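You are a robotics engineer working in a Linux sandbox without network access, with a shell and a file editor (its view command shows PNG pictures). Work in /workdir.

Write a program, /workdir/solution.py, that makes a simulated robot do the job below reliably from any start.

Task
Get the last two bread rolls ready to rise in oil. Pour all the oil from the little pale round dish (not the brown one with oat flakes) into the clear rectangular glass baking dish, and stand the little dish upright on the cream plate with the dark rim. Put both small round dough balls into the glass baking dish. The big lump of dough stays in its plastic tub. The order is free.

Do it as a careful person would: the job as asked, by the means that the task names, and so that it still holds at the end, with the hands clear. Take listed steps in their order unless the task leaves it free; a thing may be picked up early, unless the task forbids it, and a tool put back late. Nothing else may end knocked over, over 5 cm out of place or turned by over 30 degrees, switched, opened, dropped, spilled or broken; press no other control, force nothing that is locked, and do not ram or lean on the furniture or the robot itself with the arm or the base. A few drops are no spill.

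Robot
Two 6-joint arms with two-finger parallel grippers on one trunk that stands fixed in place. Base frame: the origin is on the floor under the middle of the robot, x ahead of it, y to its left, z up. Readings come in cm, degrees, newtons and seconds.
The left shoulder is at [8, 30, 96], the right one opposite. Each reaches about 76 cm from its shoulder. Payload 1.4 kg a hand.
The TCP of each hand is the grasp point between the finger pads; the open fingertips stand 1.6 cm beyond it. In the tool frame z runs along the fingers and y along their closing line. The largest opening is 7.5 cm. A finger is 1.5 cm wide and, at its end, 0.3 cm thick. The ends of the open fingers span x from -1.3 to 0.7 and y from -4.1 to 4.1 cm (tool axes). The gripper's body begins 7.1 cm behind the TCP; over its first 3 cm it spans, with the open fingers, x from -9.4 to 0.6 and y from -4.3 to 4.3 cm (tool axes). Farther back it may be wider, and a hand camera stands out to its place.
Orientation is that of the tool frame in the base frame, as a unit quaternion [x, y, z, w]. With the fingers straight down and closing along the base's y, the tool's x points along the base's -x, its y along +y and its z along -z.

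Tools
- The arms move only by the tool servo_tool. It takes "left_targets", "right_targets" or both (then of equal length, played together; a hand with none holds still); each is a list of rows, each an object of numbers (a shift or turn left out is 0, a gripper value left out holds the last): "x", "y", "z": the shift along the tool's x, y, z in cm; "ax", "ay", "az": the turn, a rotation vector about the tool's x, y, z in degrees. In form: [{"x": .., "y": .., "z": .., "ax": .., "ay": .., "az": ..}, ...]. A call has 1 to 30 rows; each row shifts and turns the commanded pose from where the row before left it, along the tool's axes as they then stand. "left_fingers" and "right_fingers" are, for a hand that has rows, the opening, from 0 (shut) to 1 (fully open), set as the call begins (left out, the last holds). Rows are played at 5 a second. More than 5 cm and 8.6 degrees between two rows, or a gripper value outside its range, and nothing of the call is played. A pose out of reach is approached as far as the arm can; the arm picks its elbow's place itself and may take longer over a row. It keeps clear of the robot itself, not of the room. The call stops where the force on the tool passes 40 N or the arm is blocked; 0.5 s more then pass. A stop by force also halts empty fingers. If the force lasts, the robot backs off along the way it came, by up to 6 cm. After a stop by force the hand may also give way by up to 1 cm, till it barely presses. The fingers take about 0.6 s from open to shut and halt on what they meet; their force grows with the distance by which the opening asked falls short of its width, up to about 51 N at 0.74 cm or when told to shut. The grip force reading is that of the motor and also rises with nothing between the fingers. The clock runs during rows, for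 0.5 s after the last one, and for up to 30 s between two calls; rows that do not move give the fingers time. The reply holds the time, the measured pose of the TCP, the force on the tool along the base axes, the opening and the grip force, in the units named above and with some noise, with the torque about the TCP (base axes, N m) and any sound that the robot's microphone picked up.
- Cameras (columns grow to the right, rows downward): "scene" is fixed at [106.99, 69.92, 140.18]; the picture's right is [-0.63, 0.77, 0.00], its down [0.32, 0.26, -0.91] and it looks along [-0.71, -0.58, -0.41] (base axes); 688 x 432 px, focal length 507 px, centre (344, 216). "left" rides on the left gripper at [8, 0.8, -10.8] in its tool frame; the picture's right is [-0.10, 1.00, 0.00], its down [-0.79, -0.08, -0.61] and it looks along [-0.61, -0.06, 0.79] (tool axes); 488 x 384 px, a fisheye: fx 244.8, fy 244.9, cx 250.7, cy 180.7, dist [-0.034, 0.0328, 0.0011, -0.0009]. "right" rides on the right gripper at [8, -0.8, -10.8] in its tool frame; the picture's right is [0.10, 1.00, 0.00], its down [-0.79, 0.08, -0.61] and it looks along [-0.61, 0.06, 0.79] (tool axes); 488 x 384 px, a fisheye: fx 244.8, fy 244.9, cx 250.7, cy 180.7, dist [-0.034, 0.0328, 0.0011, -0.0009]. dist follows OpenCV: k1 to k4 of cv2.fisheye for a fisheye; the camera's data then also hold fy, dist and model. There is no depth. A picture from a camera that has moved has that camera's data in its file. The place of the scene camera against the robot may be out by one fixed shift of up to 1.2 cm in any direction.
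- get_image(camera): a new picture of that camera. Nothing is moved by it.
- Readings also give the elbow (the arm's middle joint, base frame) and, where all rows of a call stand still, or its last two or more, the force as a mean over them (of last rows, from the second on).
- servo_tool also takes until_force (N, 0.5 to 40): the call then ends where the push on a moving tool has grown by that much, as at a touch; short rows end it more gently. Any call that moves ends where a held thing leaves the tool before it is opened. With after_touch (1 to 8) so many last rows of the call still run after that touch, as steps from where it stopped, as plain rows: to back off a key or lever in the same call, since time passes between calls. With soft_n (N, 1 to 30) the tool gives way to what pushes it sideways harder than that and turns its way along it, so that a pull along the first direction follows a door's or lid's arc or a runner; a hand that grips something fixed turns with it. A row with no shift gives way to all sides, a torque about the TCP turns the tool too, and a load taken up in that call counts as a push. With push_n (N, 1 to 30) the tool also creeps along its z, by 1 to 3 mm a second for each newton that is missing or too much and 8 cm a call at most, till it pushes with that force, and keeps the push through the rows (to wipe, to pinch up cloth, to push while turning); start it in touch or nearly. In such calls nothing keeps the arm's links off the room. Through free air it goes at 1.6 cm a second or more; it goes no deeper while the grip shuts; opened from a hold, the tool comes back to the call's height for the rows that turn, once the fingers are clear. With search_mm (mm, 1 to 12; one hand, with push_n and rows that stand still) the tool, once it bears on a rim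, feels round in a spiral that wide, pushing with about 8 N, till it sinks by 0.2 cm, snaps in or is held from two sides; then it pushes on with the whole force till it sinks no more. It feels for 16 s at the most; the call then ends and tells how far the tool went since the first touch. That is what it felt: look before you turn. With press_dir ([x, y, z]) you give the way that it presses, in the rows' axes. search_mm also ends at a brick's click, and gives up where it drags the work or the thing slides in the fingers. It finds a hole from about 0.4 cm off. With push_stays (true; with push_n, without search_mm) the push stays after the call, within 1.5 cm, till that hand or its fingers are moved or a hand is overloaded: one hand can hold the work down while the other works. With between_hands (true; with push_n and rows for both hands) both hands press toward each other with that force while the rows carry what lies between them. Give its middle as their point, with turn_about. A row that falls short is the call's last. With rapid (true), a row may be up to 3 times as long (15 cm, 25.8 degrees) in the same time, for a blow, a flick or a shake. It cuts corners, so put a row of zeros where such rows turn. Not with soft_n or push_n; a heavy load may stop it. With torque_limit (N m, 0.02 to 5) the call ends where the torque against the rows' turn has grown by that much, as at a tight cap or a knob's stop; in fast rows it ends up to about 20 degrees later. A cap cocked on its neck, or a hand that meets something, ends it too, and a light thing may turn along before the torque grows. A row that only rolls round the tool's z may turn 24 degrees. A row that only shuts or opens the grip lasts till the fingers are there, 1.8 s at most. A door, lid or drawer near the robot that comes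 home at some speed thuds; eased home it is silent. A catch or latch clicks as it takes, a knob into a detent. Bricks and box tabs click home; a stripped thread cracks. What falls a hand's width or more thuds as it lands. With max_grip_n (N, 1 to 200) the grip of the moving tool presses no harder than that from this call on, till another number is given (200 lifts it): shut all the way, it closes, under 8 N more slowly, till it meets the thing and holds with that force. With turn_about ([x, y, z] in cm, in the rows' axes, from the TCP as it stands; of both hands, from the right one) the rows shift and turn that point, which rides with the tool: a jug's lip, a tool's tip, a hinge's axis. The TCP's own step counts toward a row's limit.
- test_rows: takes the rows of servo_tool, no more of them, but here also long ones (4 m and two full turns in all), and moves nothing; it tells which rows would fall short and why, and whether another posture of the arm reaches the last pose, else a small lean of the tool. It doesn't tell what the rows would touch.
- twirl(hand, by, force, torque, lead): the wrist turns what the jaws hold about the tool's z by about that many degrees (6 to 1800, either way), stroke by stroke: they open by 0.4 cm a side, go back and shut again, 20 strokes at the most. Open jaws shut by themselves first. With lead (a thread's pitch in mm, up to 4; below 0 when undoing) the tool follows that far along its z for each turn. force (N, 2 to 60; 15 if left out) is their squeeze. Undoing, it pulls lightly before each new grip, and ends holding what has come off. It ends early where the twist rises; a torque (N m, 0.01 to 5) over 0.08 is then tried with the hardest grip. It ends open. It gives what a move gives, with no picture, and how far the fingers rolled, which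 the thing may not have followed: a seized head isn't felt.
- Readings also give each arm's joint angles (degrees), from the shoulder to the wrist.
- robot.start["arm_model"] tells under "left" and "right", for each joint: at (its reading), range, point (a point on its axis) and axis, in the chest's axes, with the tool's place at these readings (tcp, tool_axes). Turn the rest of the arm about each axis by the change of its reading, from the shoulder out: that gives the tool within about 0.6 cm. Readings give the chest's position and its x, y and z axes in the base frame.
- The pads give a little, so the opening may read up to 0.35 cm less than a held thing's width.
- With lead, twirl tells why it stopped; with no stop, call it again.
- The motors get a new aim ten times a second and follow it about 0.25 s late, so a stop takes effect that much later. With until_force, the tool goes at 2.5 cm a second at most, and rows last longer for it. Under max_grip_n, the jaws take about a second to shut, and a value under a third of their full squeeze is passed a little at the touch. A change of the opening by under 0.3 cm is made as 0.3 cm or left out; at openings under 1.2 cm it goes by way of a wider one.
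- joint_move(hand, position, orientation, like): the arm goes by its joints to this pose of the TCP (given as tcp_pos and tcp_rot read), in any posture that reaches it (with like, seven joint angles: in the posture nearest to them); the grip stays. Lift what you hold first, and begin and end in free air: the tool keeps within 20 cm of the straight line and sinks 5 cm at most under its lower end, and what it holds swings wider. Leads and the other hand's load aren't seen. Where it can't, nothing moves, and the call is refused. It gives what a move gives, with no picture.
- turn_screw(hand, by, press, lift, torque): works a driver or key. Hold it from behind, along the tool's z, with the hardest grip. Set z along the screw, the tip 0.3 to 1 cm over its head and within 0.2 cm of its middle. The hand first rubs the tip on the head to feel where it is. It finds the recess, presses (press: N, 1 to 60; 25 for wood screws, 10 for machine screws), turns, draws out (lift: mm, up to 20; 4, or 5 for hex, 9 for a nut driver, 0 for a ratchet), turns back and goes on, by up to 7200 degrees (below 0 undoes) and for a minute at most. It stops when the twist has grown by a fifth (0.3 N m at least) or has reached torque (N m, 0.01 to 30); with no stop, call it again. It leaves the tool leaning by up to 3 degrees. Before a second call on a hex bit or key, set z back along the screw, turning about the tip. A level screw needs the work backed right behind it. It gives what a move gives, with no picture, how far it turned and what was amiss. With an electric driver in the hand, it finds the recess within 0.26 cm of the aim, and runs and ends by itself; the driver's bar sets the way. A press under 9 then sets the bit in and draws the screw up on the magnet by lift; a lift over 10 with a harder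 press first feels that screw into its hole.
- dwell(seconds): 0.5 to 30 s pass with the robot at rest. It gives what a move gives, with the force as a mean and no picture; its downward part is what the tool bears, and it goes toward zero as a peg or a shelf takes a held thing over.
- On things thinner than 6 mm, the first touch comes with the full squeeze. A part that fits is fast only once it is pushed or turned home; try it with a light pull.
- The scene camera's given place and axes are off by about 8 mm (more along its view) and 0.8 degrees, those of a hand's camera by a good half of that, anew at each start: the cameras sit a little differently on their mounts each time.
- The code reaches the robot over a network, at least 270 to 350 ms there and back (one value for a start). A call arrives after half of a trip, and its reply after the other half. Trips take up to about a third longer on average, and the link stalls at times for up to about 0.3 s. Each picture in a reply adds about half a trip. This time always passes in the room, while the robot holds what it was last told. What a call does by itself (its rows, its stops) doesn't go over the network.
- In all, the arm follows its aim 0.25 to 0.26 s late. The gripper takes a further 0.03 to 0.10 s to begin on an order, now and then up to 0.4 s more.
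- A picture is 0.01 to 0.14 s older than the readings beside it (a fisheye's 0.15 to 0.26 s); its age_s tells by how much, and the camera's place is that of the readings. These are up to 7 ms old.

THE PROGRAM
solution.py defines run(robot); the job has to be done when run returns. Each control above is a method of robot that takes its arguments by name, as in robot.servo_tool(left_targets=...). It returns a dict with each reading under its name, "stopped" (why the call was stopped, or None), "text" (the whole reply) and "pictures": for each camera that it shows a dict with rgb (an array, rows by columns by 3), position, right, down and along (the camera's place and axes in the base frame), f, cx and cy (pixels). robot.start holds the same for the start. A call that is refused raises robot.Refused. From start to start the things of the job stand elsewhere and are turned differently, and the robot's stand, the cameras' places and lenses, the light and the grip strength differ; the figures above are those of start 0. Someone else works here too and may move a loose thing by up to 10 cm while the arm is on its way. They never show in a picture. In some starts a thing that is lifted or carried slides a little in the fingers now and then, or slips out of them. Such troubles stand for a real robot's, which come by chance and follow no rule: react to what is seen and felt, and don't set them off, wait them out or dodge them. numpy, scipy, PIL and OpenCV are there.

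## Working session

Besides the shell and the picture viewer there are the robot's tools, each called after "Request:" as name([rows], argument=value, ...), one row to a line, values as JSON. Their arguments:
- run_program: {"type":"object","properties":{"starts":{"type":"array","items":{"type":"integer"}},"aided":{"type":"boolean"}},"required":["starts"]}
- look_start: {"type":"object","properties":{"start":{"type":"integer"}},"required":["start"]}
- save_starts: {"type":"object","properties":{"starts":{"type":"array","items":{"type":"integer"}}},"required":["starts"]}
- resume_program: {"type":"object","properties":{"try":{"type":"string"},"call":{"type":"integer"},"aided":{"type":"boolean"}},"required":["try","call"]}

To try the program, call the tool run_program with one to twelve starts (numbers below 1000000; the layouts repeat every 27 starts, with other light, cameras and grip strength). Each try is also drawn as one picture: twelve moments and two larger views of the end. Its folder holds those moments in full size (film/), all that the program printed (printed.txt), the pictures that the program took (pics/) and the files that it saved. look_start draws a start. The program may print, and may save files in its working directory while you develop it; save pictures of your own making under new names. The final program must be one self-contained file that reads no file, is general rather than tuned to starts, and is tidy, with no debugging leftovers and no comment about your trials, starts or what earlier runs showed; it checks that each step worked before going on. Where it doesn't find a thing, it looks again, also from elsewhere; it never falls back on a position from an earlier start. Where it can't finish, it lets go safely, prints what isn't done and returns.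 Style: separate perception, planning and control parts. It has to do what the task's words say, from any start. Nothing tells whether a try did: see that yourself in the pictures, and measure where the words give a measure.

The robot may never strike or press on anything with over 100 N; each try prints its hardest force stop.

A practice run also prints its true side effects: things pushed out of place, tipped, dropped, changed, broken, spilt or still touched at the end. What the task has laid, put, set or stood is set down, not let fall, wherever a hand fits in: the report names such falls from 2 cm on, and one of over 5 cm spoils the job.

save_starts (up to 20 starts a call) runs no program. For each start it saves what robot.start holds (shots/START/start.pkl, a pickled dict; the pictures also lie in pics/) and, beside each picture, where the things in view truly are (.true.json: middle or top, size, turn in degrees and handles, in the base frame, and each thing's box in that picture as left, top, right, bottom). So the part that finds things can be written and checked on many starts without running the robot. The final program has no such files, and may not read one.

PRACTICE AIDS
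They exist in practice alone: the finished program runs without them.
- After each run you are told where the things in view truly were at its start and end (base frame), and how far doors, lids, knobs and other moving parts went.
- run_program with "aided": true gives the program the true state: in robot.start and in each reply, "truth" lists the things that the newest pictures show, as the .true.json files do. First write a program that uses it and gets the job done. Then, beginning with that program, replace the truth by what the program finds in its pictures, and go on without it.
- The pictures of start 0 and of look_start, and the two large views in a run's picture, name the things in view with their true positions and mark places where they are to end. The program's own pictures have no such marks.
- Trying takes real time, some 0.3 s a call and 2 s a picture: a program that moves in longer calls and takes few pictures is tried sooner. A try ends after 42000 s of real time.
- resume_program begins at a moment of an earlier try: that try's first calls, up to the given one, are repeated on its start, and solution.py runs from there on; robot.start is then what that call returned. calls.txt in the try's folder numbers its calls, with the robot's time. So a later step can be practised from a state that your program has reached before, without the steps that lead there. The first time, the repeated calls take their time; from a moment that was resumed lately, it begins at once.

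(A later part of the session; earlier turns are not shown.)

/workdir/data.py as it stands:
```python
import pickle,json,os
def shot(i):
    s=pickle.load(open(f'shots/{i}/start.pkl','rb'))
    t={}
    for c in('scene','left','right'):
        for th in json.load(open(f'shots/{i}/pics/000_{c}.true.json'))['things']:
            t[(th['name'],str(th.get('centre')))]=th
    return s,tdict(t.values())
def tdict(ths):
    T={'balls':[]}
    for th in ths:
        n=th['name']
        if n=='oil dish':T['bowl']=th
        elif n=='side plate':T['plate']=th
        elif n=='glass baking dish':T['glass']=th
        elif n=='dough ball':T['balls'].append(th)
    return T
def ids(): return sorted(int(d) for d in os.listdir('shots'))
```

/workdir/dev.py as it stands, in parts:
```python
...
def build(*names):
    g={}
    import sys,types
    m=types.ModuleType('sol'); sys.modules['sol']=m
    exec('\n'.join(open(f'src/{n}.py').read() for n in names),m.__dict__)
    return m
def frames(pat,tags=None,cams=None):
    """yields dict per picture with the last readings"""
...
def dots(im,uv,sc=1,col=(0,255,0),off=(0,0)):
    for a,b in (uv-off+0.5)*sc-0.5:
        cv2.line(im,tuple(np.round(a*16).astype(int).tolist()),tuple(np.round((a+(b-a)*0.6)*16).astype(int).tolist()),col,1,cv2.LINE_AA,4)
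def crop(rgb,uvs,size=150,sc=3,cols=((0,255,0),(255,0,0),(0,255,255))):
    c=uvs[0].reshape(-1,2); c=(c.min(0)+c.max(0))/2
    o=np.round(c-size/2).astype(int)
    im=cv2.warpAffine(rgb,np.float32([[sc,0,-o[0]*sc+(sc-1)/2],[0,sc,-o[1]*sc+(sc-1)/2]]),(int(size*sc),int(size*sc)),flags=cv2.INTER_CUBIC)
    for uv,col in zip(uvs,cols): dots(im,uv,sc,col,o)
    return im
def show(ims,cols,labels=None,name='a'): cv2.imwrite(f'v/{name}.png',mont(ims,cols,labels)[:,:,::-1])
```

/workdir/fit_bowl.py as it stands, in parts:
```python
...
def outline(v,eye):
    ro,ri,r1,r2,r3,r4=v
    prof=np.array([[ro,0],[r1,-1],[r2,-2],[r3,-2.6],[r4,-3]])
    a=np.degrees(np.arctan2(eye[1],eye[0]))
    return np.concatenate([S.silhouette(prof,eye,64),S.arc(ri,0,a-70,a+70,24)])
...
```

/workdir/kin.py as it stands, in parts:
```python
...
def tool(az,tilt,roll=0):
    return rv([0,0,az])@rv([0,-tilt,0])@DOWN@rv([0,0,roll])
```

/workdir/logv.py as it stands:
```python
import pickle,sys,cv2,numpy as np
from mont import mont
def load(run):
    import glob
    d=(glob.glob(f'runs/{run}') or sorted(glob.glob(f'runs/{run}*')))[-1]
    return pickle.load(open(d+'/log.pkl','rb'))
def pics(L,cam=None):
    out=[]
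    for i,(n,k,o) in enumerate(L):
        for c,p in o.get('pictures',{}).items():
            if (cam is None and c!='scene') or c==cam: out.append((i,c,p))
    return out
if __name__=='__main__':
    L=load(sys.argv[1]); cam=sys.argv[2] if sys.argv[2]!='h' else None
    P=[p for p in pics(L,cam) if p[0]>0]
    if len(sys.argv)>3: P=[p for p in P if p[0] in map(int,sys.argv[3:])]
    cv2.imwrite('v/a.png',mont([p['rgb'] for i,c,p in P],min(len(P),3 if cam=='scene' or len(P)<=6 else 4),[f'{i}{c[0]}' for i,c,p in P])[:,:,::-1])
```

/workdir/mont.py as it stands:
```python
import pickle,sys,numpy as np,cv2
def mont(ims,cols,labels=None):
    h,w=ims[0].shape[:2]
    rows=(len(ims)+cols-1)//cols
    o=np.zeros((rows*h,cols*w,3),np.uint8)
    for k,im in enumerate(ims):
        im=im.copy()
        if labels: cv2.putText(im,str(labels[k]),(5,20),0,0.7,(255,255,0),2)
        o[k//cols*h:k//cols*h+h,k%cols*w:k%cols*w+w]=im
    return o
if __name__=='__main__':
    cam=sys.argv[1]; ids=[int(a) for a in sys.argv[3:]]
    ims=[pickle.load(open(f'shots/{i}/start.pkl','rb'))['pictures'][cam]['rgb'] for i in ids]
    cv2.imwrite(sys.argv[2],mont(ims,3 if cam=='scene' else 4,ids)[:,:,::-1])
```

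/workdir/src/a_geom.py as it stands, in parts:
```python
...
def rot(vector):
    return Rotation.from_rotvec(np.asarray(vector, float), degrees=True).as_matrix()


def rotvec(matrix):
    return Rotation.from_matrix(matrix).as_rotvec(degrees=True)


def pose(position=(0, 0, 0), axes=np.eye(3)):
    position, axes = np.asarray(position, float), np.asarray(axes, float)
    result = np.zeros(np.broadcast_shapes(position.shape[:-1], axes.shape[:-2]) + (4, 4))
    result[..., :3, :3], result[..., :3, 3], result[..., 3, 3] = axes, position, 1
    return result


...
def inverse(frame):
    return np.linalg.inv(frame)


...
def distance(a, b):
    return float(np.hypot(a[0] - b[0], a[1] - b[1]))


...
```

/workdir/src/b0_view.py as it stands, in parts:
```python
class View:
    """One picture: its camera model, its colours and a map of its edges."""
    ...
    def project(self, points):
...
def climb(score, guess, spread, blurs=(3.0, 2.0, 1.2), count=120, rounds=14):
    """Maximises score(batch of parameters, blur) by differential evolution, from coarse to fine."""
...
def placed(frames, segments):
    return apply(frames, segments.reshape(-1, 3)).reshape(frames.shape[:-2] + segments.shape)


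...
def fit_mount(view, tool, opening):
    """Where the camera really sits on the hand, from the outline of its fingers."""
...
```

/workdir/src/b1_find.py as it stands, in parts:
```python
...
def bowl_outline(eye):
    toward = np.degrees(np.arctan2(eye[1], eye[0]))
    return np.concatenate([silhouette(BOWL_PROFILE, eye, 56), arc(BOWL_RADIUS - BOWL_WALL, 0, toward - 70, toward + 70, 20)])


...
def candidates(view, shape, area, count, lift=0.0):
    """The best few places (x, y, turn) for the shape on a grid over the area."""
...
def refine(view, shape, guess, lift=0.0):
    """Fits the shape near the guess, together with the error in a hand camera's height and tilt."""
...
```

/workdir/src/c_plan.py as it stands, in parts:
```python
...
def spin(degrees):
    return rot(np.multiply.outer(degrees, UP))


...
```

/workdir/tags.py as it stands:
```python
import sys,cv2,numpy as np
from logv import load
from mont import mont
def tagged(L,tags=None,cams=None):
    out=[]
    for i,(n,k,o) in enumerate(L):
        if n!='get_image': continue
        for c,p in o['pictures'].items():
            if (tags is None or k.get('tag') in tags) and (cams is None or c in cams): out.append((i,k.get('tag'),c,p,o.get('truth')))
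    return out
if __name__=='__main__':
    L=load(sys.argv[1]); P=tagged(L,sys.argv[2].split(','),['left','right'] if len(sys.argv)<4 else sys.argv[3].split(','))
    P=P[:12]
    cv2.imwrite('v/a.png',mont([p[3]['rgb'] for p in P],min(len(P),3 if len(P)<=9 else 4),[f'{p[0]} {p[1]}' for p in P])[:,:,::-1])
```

View /workdir/v/a.png

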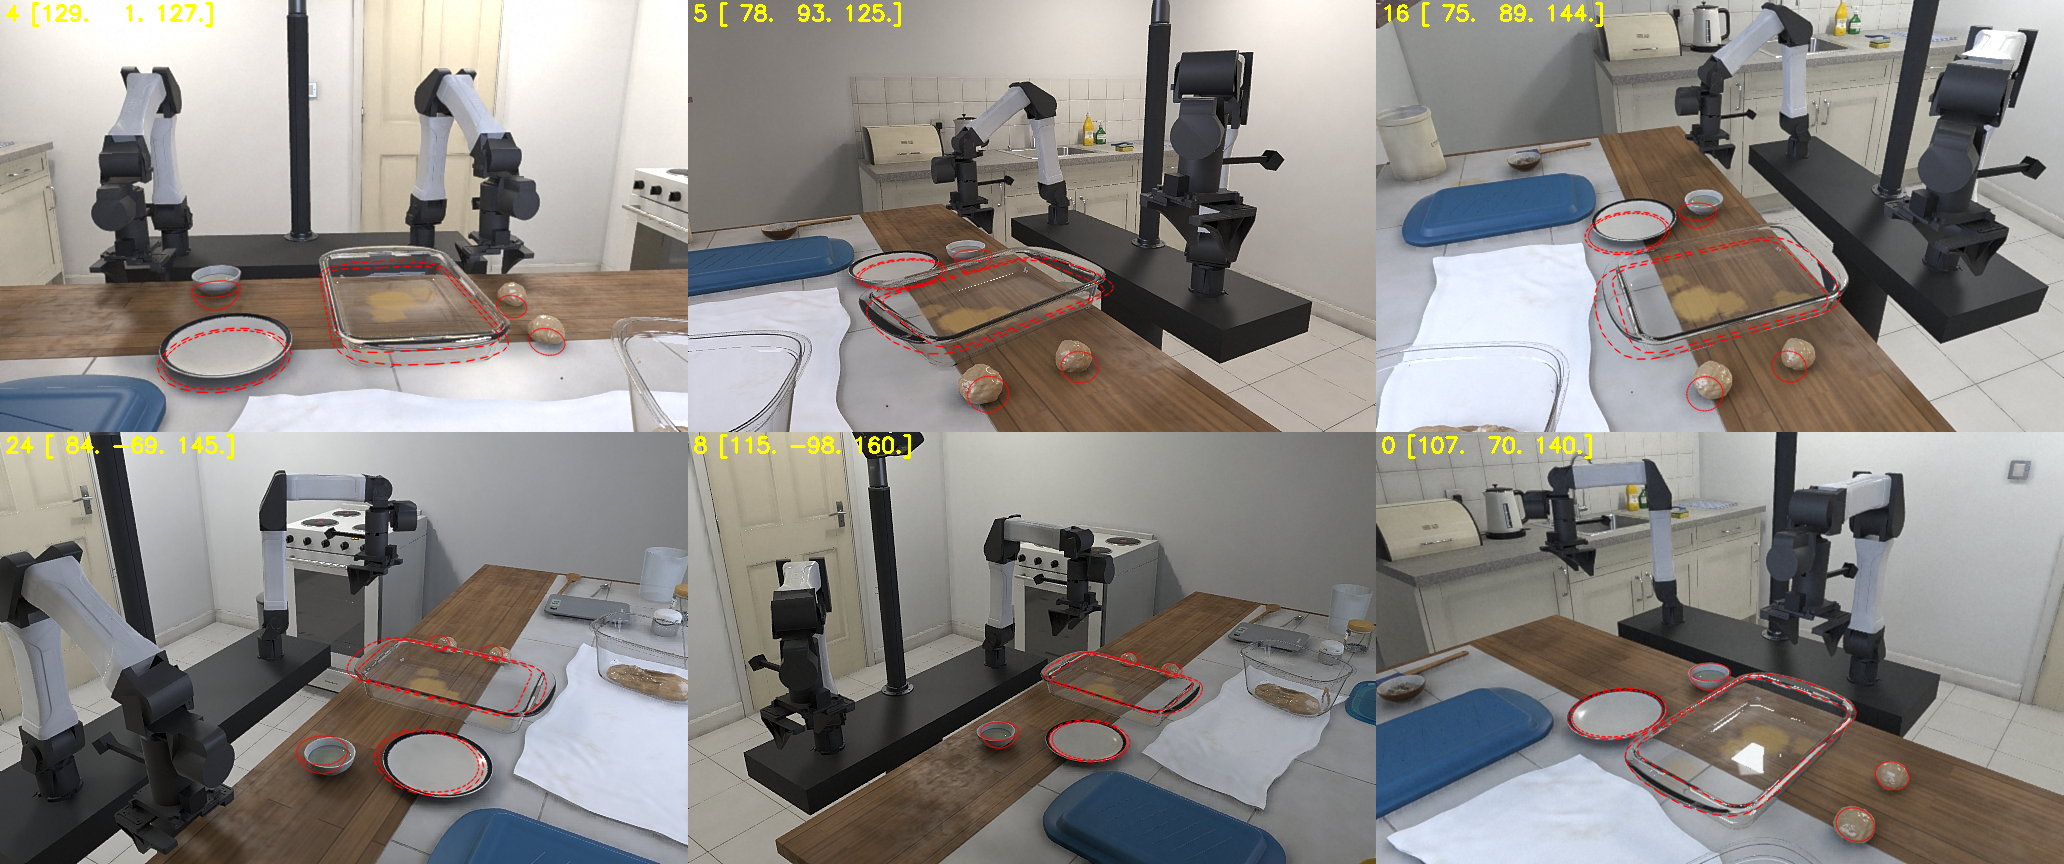

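```bash
cd /workdir && cat > ev_hand.py <<'E'
from dev import *
import time
from scipy.spatial.transform import Rotation
S=build('a_geom','c_plan','b0_view','b1_find')
mounts={}
def handview(f):
    key=(f['run'],f['cam']); h=f['cam']
    if key not in mounts:
        s=pickle.load(open(f'runs/{f["run"]}/log.pkl','rb'))[0][2]
        T=S.pose(s[h+'_tcp_pos'],Rotation.from_quat(s[h+'_tcp_rot']).as_matrix()); V=S.View(s['pictures'][h])
        m,q=S.fit_mount(V,T,s[h+'_gripper_width']); mounts[key]=(S.inverse(T)@V.frame,m)
    n,m=mounts[key]; V=S.View(f['pic']); V.tool=V.frame@S.inverse(n); V.frame=V.tool@m
    return V
AREA=((28,-45),(80,65))
def ov(V,s,shape): return V.project(S.placed(s.frame,shape.outline((S.inverse(s.frame)@V.frame)[:3,3])*s.size))
if __name__=='__main__':
  ims=[];lab=[]
  for f in frames('007*',sys.argv[1].split(','),['left','right']):
    V=handview(f); T=f['T']; line='%-18s'%f['name']; im=V.rgb.copy()
    for nm,shape in (('glass',S.GLASS),('plate',S.PLATE),('bowl',S.BOWL),('balls',S.BALL)):
        if nm not in sys.argv[2]: continue
        ss=sorted([S.refine(V,shape,c) for c in S.candidates(V,shape,AREA if nm!='glass' else ((35,-30),(75,55)),5)],key=lambda s:-s.match)
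        tr=[np.array(t['centre'][:2]) for t in (T[nm] if nm=='balls' else [T[nm]] if nm in T else [])]
        good=[[s for s in ss if S.distance(s.place,t)<6] for t in tr]; bad=[s for s in ss if all(S.distance(s.place,t)>=6 for t in tr)]
        line+=' | %s '%nm[:2]+' '.join('%.2f(%4.1f %4.1f)'%(g[0].match,*(g[0].place[:2]-t))+('[%4.1f %4.1f]'%tuple(g[0].frame[:2,2]*57.3) if nm!='balls' else '') if g else 'MISSING' for g,t in zip(good,tr))+' x%.2f'%(bad[0].match if bad else 0)
        for s in ss[:2 if nm=='balls' else 1]: dots(im,ov(V,s,shape),1,(0,200,0))
    print(line,flush=True); ims.append(im[:260]);lab.append(f['name'])
  show(ims[:16],4,lab)
E
time python3 ev_hand.py survey_glass,survey_bowl glass,plate,bowl,balls
```

```text
0 survey_glass l   | gl MISSING x0.59 | pl 0.85(-0.4 -0.2)[ 2.2 -1.1] x0.45 | bo 0.92( 0.5  0.3)[ 3.0  0.4] x0.67 | ba 0.69(-1.7 -0.2) 0.82(-3.0 -0.2) x0.68
0 survey_bowl r    | gl 0.57(-1.1  3.6)[ 0.0  2.5] x0.37 | pl 0.90( 0.6  2.1)[-1.7  2.2] x0.60 | bo 0.91(-0.3 -0.2)[-2.6  0.5] x0.54 | ba MISSING MISSING x0.68
10 survey_glass l  | gl 0.70( 0.4 -1.2)[ 2.0 -0.4] x0.42 | pl 0.86(-1.1 -1.9)[-0.5  0.2] x0.47 | bo 0.84(-1.1 -0.5)[ 0.1  0.9] x0.41 | ba 0.66( 2.3 -2.1) 0.86(-0.7 -0.6) x0.56
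10 survey_bowl r   | gl 0.64(-0.8  0.7)[-0.1 -1.0] x0.42 | pl 0.92( 0.3  1.0)[-0.1 -0.4] x0.50 | bo 0.93(-0.4  0.0)[-1.7 -1.6] x0.54 | ba MISSING MISSING x0.67
14 survey_glass l  | gl 0.56( 0.6  0.3)[ 1.7  2.8] x0.62 | pl 0.87( 0.7 -0.4)[ 0.8  1.5] x0.42 | bo 0.92(-0.1  0.2)[-0.5  2.0] x0.48 | ba 0.74(-2.0 -1.1) 0.83(-1.5 -0.6) x0.65
14 survey_bowl r   | gl 0.60(-1.0  0.4)[ 1.5  0.7] x0.34 | pl 0.89( 0.4  0.7)[ 1.5  1.0] x0.46 | bo 0.86( 0.0 -0.3)[ 1.2  1.5] x0.44 | ba MISSING MISSING x0.60
17 survey_glass l  | gl 0.56( 1.4  0.1)[ 2.7  0.7] x0.52 | pl 0.86(-0.6 -1.7)[-1.5 -1.4] x0.52 | bo 0.84(-1.4 -0.0)[-2.0 -0.7] x0.46 | ba 0.71( 0.7 -0.2) 0.84(-0.2 -0.3) x0.54
17 survey_bowl r   | gl 0.59( 1.1 -0.8)[-0.2  0.2] x0.46 | pl 0.91( 0.7 -0.5)[ 0.1  0.4] x0.43 | bo 0.93(-0.2 -0.1)[-1.7  0.1] x0.47 | ba MISSING MISSING x0.61
19 survey_glass l  | gl 0.61( 0.8 -0.3)[ 1.1  4.9] x0.00 | pl 0.58( 0.2 -0.1)[-0.6  3.5] x0.46 | bo 0.82(-0.1 -0.7)[-1.6  3.0] x0.47 | ba 0.72( 0.3 -1.0) 0.86(-0.4 -1.1) x0.51
19 survey_bowl r   | gl 0.58( 1.2  0.8)[ 2.5 -2.4] x0.59 | pl 0.82( 0.5 -0.0)[ 0.7 -1.8] x0.43 | bo 0.90( 0.0  0.2)[-0.1 -1.6] x0.45 | ba MISSING 0.75( 1.2  3.5) x0.61
2 survey_glass l   | gl 0.51( 1.3  0.3)[ 0.7  0.7] x0.43 | pl 0.78( 1.8  1.1)[-2.6  2.1] x0.34 | bo 0.84( 1.4  1.5)[-2.5  3.3] x0.39 | ba 0.67( 2.0  1.0) 0.82(-0.7 -0.5) x0.53
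2 survey_bowl r    | gl 0.60(-0.9  0.8)[-1.1 -3.5] x0.47 | pl 0.89(-0.1  1.0)[-0.5 -2.9] x0.38 | bo 0.85(-0.6  0.9)[-1.2 -1.6] x0.39 | ba MISSING MISSING x0.53
22 survey_glass l  | gl MISSING x0.63 | pl 0.82( 1.0 -0.9)[ 0.6  0.1] x0.55 | bo 0.66(-0.6  1.6)[ 0.1  1.1] x0.52 | ba 0.72( 1.0  0.1) 0.73( 0.6 -0.1) x0.54
22 survey_bowl r   | gl 0.52(-0.3  0.5)[-0.9 -2.1] x0.43 | pl 0.88( 0.4  0.5)[-0.1 -1.3] x0.51 | bo 0.86(-0.2  0.6)[-1.4 -0.0] x0.57 | ba MISSING MISSING x0.55
3 survey_glass l   | gl 0.44( 0.4 -1.4)[-1.9  0.9] x0.38 | pl 0.77(-1.1 -2.1)[-4.7  2.5] x0.42 | bo 0.80(-1.7 -0.0)[-3.5  3.4] x0.40 | ba 0.66( 4.0 -2.2) 0.81( 0.9 -1.3) x0.58
3 survey_bowl r    | gl 0.51(-0.2  0.6)[-1.1 -0.7] x0.48 | pl 0.85( 0.6  0.5)[ 0.2 -0.0] x0.40 | bo 0.89(-0.0  0.4)[-1.4  0.7] x0.60 | ba MISSING MISSING x0.58
real	0m46.115s
user	0m43.792s
sys	0m1.970s
```

View /workdir/v/a.png

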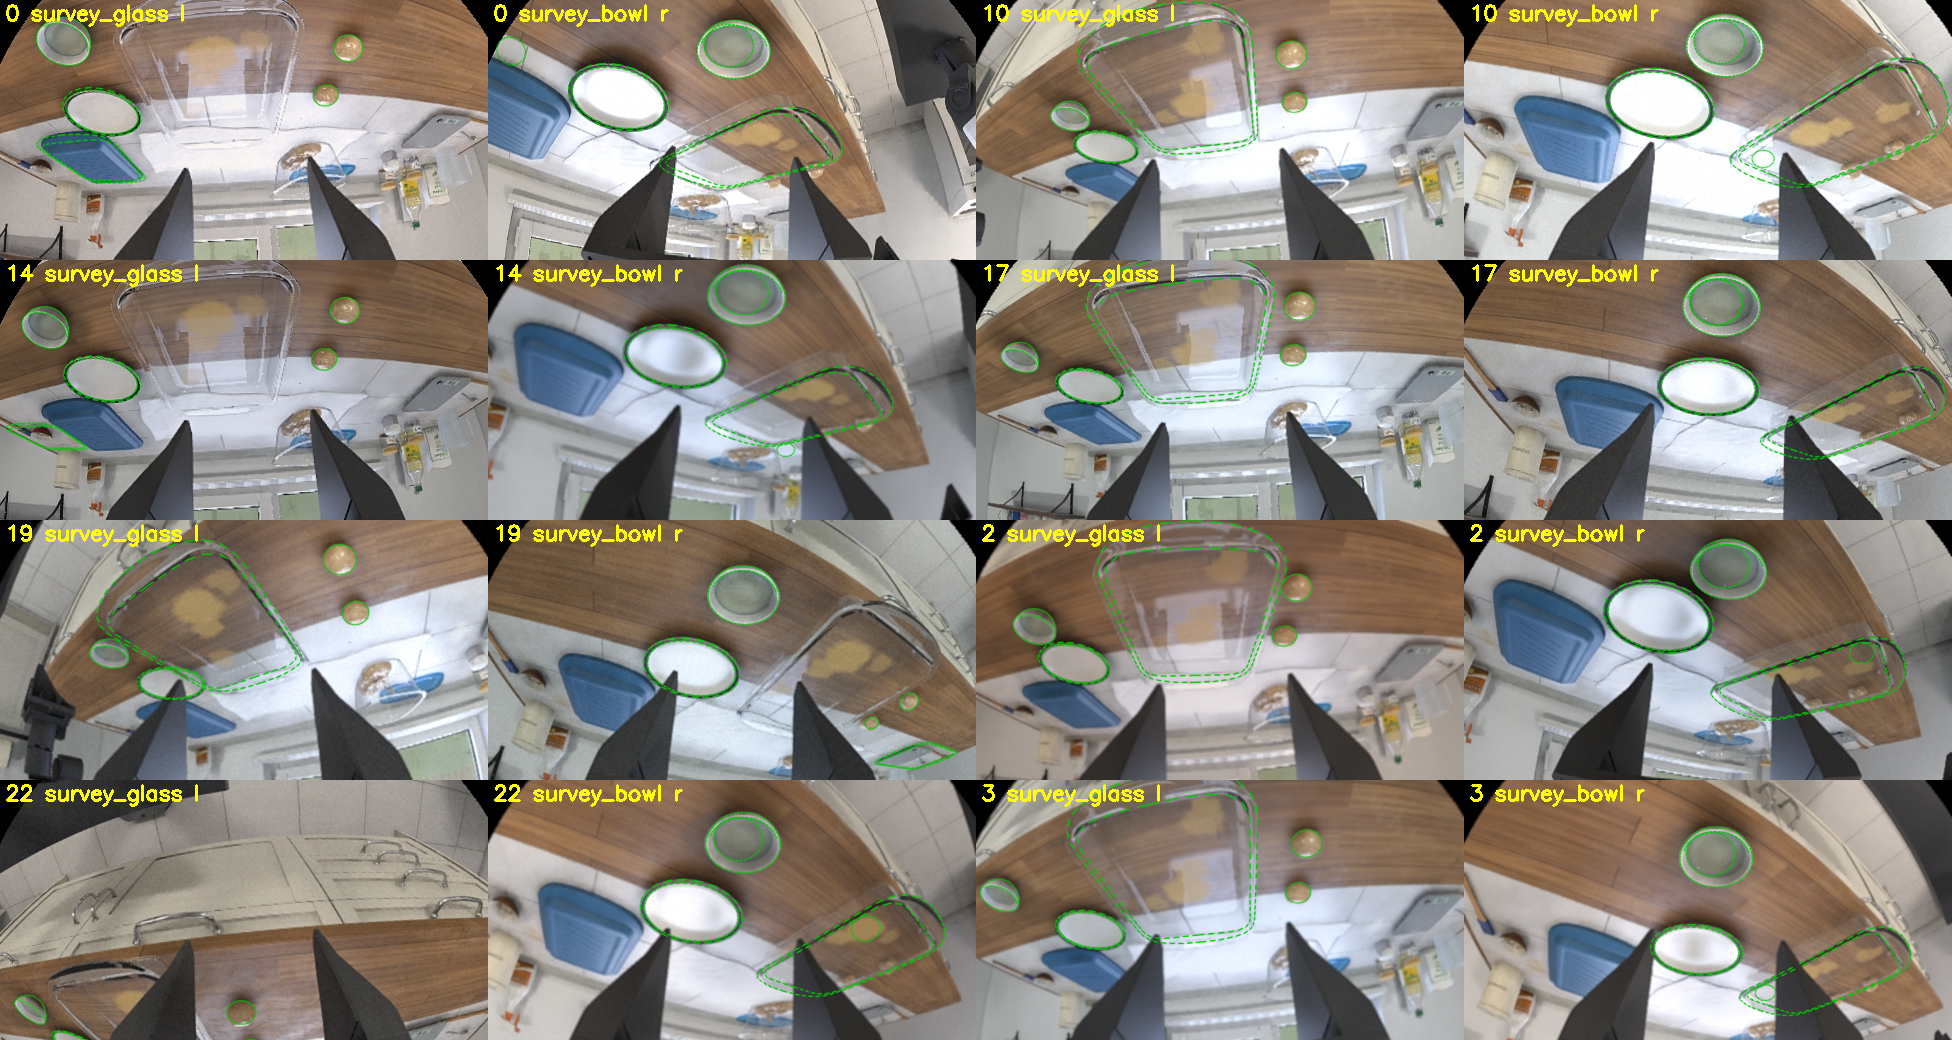

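```bash
cd /workdir && cat > ev_anchor.py <<'E'
from dev import *
from scipy import optimize
S=build('a_geom','c_plan','b0_view','b1_find')
rng=np.random.default_rng(1); out={}
def best(V,shape,t,r=7):
    ss=[S.refine(V,shape,c) for c in S.candidates(V,shape,(t-r,t+r),2)]
    return max(ss,key=lambda s:s.match) if ss else None
for i in range(40):
    s,T=shot(i); V=S.View(s['pictures']['scene']); F0=V.frame.copy(); A=[]
    for nm,shape,t,sig in [('bowl',S.BOWL,T['bowl'],0.5),('plate',S.PLATE,T['plate'],0.8)]+[('ball',S.BALL,b,1.5) for b in T['balls']]:
        c=np.array(t['centre'][:2]); g=best(V,shape,c)
        if g and g.match>0.55: A.append((nm,np.array([*c,90+shape.height]),V.project(g.frame[:3,3]),sig))
    gt=np.array([*T['glass']['centre'][:2],(T['glass']['yaw']+90)%180-90])
    for mode in ('exact','bp','bpb'):
        use=[(p+(mode!='exact')*sig*rng.standard_normal(3)*[1,1,0],px,sig) for nm,p,px,sig in A if mode!='bp' or nm!='ball']
        def res(v):
            V.frame=F0@S.pose(v[:3],S.rot(v[3:]))
            return np.concatenate([v/[.8,.8,1.2,.8,.8,.8]]+[(V.project(p)-px)*np.linalg.norm(p-F0[:3,3])/V.focal/sig/0.7 for p,px,sig in use])
        v=optimize.least_squares(res,np.zeros(6),loss='soft_l1').x; res(v)
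        g=S.refine(V,S.GLASS,gt); out.setdefault(mode,[]).append([*(g.place-gt),g.match])
        V.frame=F0
for k,v in out.items(): v=np.array(v); print(k,v.mean(0),v.std(0),np.abs(v).max(0),v[:,3].min())
E
time python3 ev_anchor.py
```

```text
exact [-0.26  0.03  0.12  0.74] [0.26 0.31 0.85 0.05] [0.88 0.68 2.79 0.86] 0.528704469469677
bp [-0.28  0.09  0.1   0.73] [0.79 0.55 0.93 0.06] [3.45 1.33 2.99 0.84] 0.5231214615303443
bpb [-0.21  0.08  0.29  0.73] [0.52 0.47 0.92 0.05] [2.09 1.07 2.66 0.81] 0.5446986465413095
real	0m22.845s
user	0m22.757s
sys	0m0.229s
```

```bash
cd /workdir && cat >> src/b1_find.py <<'E'


def fit_held_bowl(view, in_tool):
    """The pinched bowl's pose in the tool frame, searched round the one it had before."""
    def frames(values):
        return view.tool @ pose(in_tool[:3, 3] + values[:, :3], rot(values[:, 3:5] @ in_tool[:3, :2].T) @ in_tool[:3, :3])

    def score(values, blur):
        return view.match(placed(frames(values), outline), blur).mean(1) - 0.003 * np.square(values / slack).sum(1)

    slack, fits = np.array([0.6, 0.6, 0.6, 6, 6]), []
    for pitch in (-10.0, 0.0, 10.0):
        values = np.array([0, 0, 0, 0, pitch])
        for blurs, spread in (((3.0, 2.0), slack), ((1.2,), slack / 4)):
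            outline = bowl_outline((inverse(frames(values[None])[0]) @ view.frame)[:3, 3])
            values, match = climb(score, values, spread, blurs, 60)
        fits.append((match, values))
    match, values = max(fits, key=lambda fit: fit[0])
    return inverse(view.tool) @ frames(values[None])[0], match
E
cat > ev_held.py <<'E'
from ev_hand import *
import time
ims=[];lab=[]
for f in frames('007*',['bowl_hover','bowl_pinched','bowl_lifted','pour0','pour_end','plate_high','plate_at'],['left','right']):
    T=f['T']
    if f['tag']=='bowl_hover':
        hand=f['cam']; V=handview(f); s=S.refine(V,S.BOWL,[*T['bowl']['centre'][:2],0]); B=s.frame; I=None; continue
    if f['cam']!=hand: continue
    V=handview(f)
    if I is None:
        I=S.inverse(V.tool)@B; h=V.tool[:3,2]; I=I@S.pose(axes=S.spin(np.degrees(np.arctan2(h[1],h[0])))); I0=I
    t0=time.time(); I,m=S.fit_held_bowl(V,I); W=V.tool@I
    n=B[:3,:3].T@W[:3,2]; c=W[:3,3]-1.5*W[:3,2]
    print('%-20s %.2f tilt %5.1f true %3d  moved %s %s  pos err %s %.1fs'%(f['name'],m,np.degrees(np.arccos(n[2])),T['bowl']['tilt'],I[:3,3]-I0[:3,3],S.rotvec(I0[:3,:3].T@I[:3,:3]).round(),c-T['bowl']['centre'],time.time()-t0))
    if f['tag']!='pour0': ims.append(crop(V.rgb,[V.project(S.placed(W,S.bowl_outline((S.inverse(W)@V.frame)[:3,3])))],160,1.5));lab.append(f['name'])
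show(ims,10 if 0 else 5,lab)
im=cv2.imread('v/a.png'); h=im.shape[0]//2; cv2.imwrite('v/a.png',np.hstack([im[:h],im[h:]]))
E
python3 ev_held.py
```

```text
0 bowl_pinched l     0.65 tilt  14.1 true  14  moved [ 0.28 -0.8  -0.82] [ -1. -14.  -0.]  pos err [ 1.14  1.13 -0.82] 0.2s
0 bowl_lifted l      0.70 tilt  10.5 true  12  moved [ 0.35 -0.75 -0.91] [ -0. -12.   0.]  pos err [ 1.02  1.1  -0.77] 0.2s
0 pour0 l            0.68 tilt   9.4 true  12  moved [ 0.37 -0.71 -0.93] [  0. -12.   0.]  pos err [ 0.51  0.15 -1.38] 0.2s
0 pour_end l         0.69 tilt 110.0 true 112  moved [ 0.49 -0.63 -1.09] [  1. -12.   0.]  pos err [ 1.48 -0.35 -1.13] 0.2s
0 plate_high l       0.69 tilt  11.5 true  14  moved [ 0.43 -0.77 -0.85] [  1. -12.   0.]  pos err [ 0.73  0.27 -1.12] 0.2s
0 plate_at l         0.69 tilt  13.4 true  15  moved [ 0.4  -0.83 -0.68] [  2. -13.   0.]  pos err [ 0.91  0.17 -1.25] 0.2s
10 bowl_pinched r    0.60 tilt   7.9 true   2  moved [-0.25  0.69  0.93] [ 3.  7. -0.]  pos err [ 0.77  0.98 -0.25] 0.2s
10 bowl_lifted r     0.68 tilt   8.3 true   4  moved [-0.01  0.17  0.1 ] [2. 5. 0.]  pos err [0.2  0.27 0.09] 0.2s
10 pour0 r           0.65 tilt   6.3 true   2  moved [-0.01  0.14  0.08] [2. 5. 0.]  pos err [0.   0.25 0.33] 0.2s
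10 pour_end r        0.67 tilt 108.5 true 110  moved [0.   0.14 0.25] [2. 5. 0.]  pos err [0.57 0.05 0.95] 0.2s
10 plate_high r      0.79 tilt   6.6 true   1  moved [-0.01  0.16  0.23] [2. 5. 0.]  pos err [ 0.41 -0.09  0.02] 0.2s
10 plate_at r        0.67 tilt   4.4 true   2  moved [0.   0.19 0.22] [1. 5. 0.]  pos err [ 0.33 -0.03 -0.02] 0.2s
14 bowl_pinched l    0.68 tilt   1.7 true   1  moved [ 0.09 -0.16  0.03] [ 1.  1. -0.]  pos err [ 0.17 -0.03 -0.33] 0.2s
14 bowl_lifted l     0.70 tilt   4.7 true   1  moved [ 0.12 -0.16 -0.02] [1. 2. 0.]  pos err [ 0.15 -0.01 -0.19] 0.2s
14 pour0 l           0.73 tilt   2.7 true   0  moved [ 0.11 -0.17  0.11] [2. 3. 0.]  pos err [ 0.46  0.34 -0.43] 0.2s
14 pour_end l        0.76 tilt 113.4 true 110  moved [ 0.12 -0.13  0.05] [ 2.  2. -0.]  pos err [ 1.23  0.04 -0.47] 0.2s
14 plate_high l      0.80 tilt   3.4 true   0  moved [ 0.14 -0.16  0.02] [2. 3. 0.]  pos err [ 0.32  0.   -0.12] 0.2s
14 plate_at l        0.72 tilt   0.9 true   1  moved [ 0.12 -0.18 -0.07] [ 0. -0. -0.]  pos err [ 0.35  0.09 -0.13] 0.2s
17 bowl_pinched r    0.64 tilt   2.1 true   5  moved [-0.06 -0.19 -0.23] [-2. -0. -0.]  pos err [-0.07 -0.09 -0.03] 0.2s
17 bowl_lifted r     0.74 tilt   5.6 true   5  moved [-0.01 -0.21 -0.15] [-3.  1. -0.]  pos err [-0.04 -0.02  0.1 ] 0.2s
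17 pour0 r           0.68 tilt   5.5 true   3  moved [ 0.   -0.2   0.22] [-3.  4. -0.]  pos err [0.04 0.21 0.27] 0.2s
17 pour_end r        0.78 tilt 109.0 true 106  moved [ 0.05 -0.18  0.18] [-1.  4. -0.]  pos err [0.33 0.26 1.13] 0.2s
17 plate_high r      0.75 tilt   3.0 true   6  moved [ 0.02 -0.22  0.22] [-2.  3. -0.]  pos err [ 0.28 -0.07 -0.04] 0.2s
17 plate_at r        0.66 tilt   2.3 true   2  moved [ 0.06 -0.22 -0.02] [-2.  1. -0.]  pos err [0.02 0.03 0.07] 0.2s
19 bowl_pinched r    0.63 tilt   5.9 true   1  moved [ 0.14 -0.3  -0.12] [1. 6. 0.]  pos err [0.09 0.15 0.18] 0.2s
19 bowl_lifted r     0.72 tilt   4.0 true   2  moved [ 0.23 -0.3  -0.36] [ 1.  2. -0.]  pos err [0.08 0.1  0.46] 0.2s
19 pour0 r           0.74 tilt   3.6 true   1  moved [ 0.23 -0.24 -0.23] [ 1.  2. -0.]  pos err [-0.05  0.27  0.46] 0.2s
19 pour_end r        0.72 tilt 109.5 true 111  moved [ 0.2  -0.33 -0.29] [ 0.  1. -0.]  pos err [ 0.29 -0.08  0.39] 0.2s
19 plate_high r      0.81 tilt   3.6 true   0  moved [ 0.17 -0.29 -0.11] [-0.  3. -0.]  pos err [ 0.44 -0.23  0.34] 0.2s
19 plate_at r        0.73 tilt   2.8 true   1  moved [ 0.16 -0.27 -0.06] [-0.  4. -0.]  pos err [ 0.36 -0.17  0.3 ] 0.2s
2 bowl_pinched l     0.58 tilt   6.2 true   3  moved [-0.07  0.51 -0.13] [6. 2. 0.]  pos err [ 0.02 -0.47  0.91] 0.2s
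2 bowl_lifted l      0.63 tilt   9.6 true   6  moved [ 0.03  0.5  -0.11] [ 7.  2. -0.]  pos err [ 0.04 -0.4   1.08] 0.2s
2 pour0 l            0.72 tilt   8.8 true   6  moved [0.   0.47 0.02] [7. 4. 0.]  pos err [0.45 0.28 0.82] 0.2s
2 pour_end l         0.75 tilt 118.9 true 116  moved [ 0.13  0.6  -0.34] [6. 2. 0.]  pos err [-0.58 -0.18  0.21] 0.2s
2 plate_high l       0.64 tilt   9.6 true   6  moved [ 0.06  0.42 -0.02] [7. 4. 0.]  pos err [ 0.17 -0.54  1.07] 0.2s
2 plate_at l         0.66 tilt   7.1 true   4  moved [ 0.    0.41 -0.04] [ 7.  2. -0.]  pos err [ 0.11 -0.5   1.05] 0.2s
22 bowl_pinched r    0.58 tilt   1.0 true   1  moved [ 0.06 -0.06  0.04] [-0.  1.  0.]  pos err [0.02 0.21 0.33] 0.2s
22 bowl_lifted r     0.63 tilt   5.2 true   2  moved [ 0.13 -0.01  0.16] [-0.  2. -0.]  pos err [0.2  0.23 0.3 ] 0.2s
22 pour0 r           0.69 tilt   6.3 true   3  moved [ 0.44 -0.01  1.3 ] [-4.  3.  0.]  pos err [0.31 0.49 0.56] 0.2s
22 pour_end r        0.72 tilt 110.9 true 112  moved [ 0.37 -0.07  1.52] [-3.  4. -0.]  pos err [ 0.5  -0.21  1.53] 0.2s
22 plate_high r      0.67 tilt   3.9 true   3  moved [ 0.54 -0.1   0.79] [-2. -1.  0.]  pos err [ 0.19 -0.04  0.58] 0.2s
22 plate_at r        0.62 tilt   4.4 true   4  moved [ 0.44 -0.06  1.01] [-2. -2.  0.]  pos err [0.34 0.02 0.32] 0.2s
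3 bowl_pinched r     0.60 tilt   2.2 true   4  moved [ 0.07  0.08 -0.07] [ 2.  1. -0.]  pos err [ 0.42  0.24 -0.07] 0.2s
3 bowl_lifted r      0.62 tilt   4.2 true   4  moved [ 0.16  0.05 -0.38] [ 4.  0. -0.]  pos err [ 0.26 -0.04  0.16] 0.2s
3 pour0 r            0.66 tilt   4.6 true   3  moved [ 0.13  0.09 -0.25] [4. 1. 0.]  pos err [0.15 0.34 0.62] 0.2s
3 pour_end r         0.72 tilt 106.6 true 109  moved [ 0.08  0.04 -0.24] [4. 1. 0.]  pos err [-0.15  0.14  1.1 ] 0.2s
3 plate_high r       0.72 tilt   4.7 true   3  moved [ 0.08  0.06 -0.23] [4. 2. 0.]  pos err [ 0.33 -0.07  0.33] 0.2s
3 plate_at r         0.68 tilt   3.1 true   4  moved [ 0.05  0.08 -0.17] [ 3.  0. -0.]  pos err [0.41 0.04 0.21] 0.2s
```

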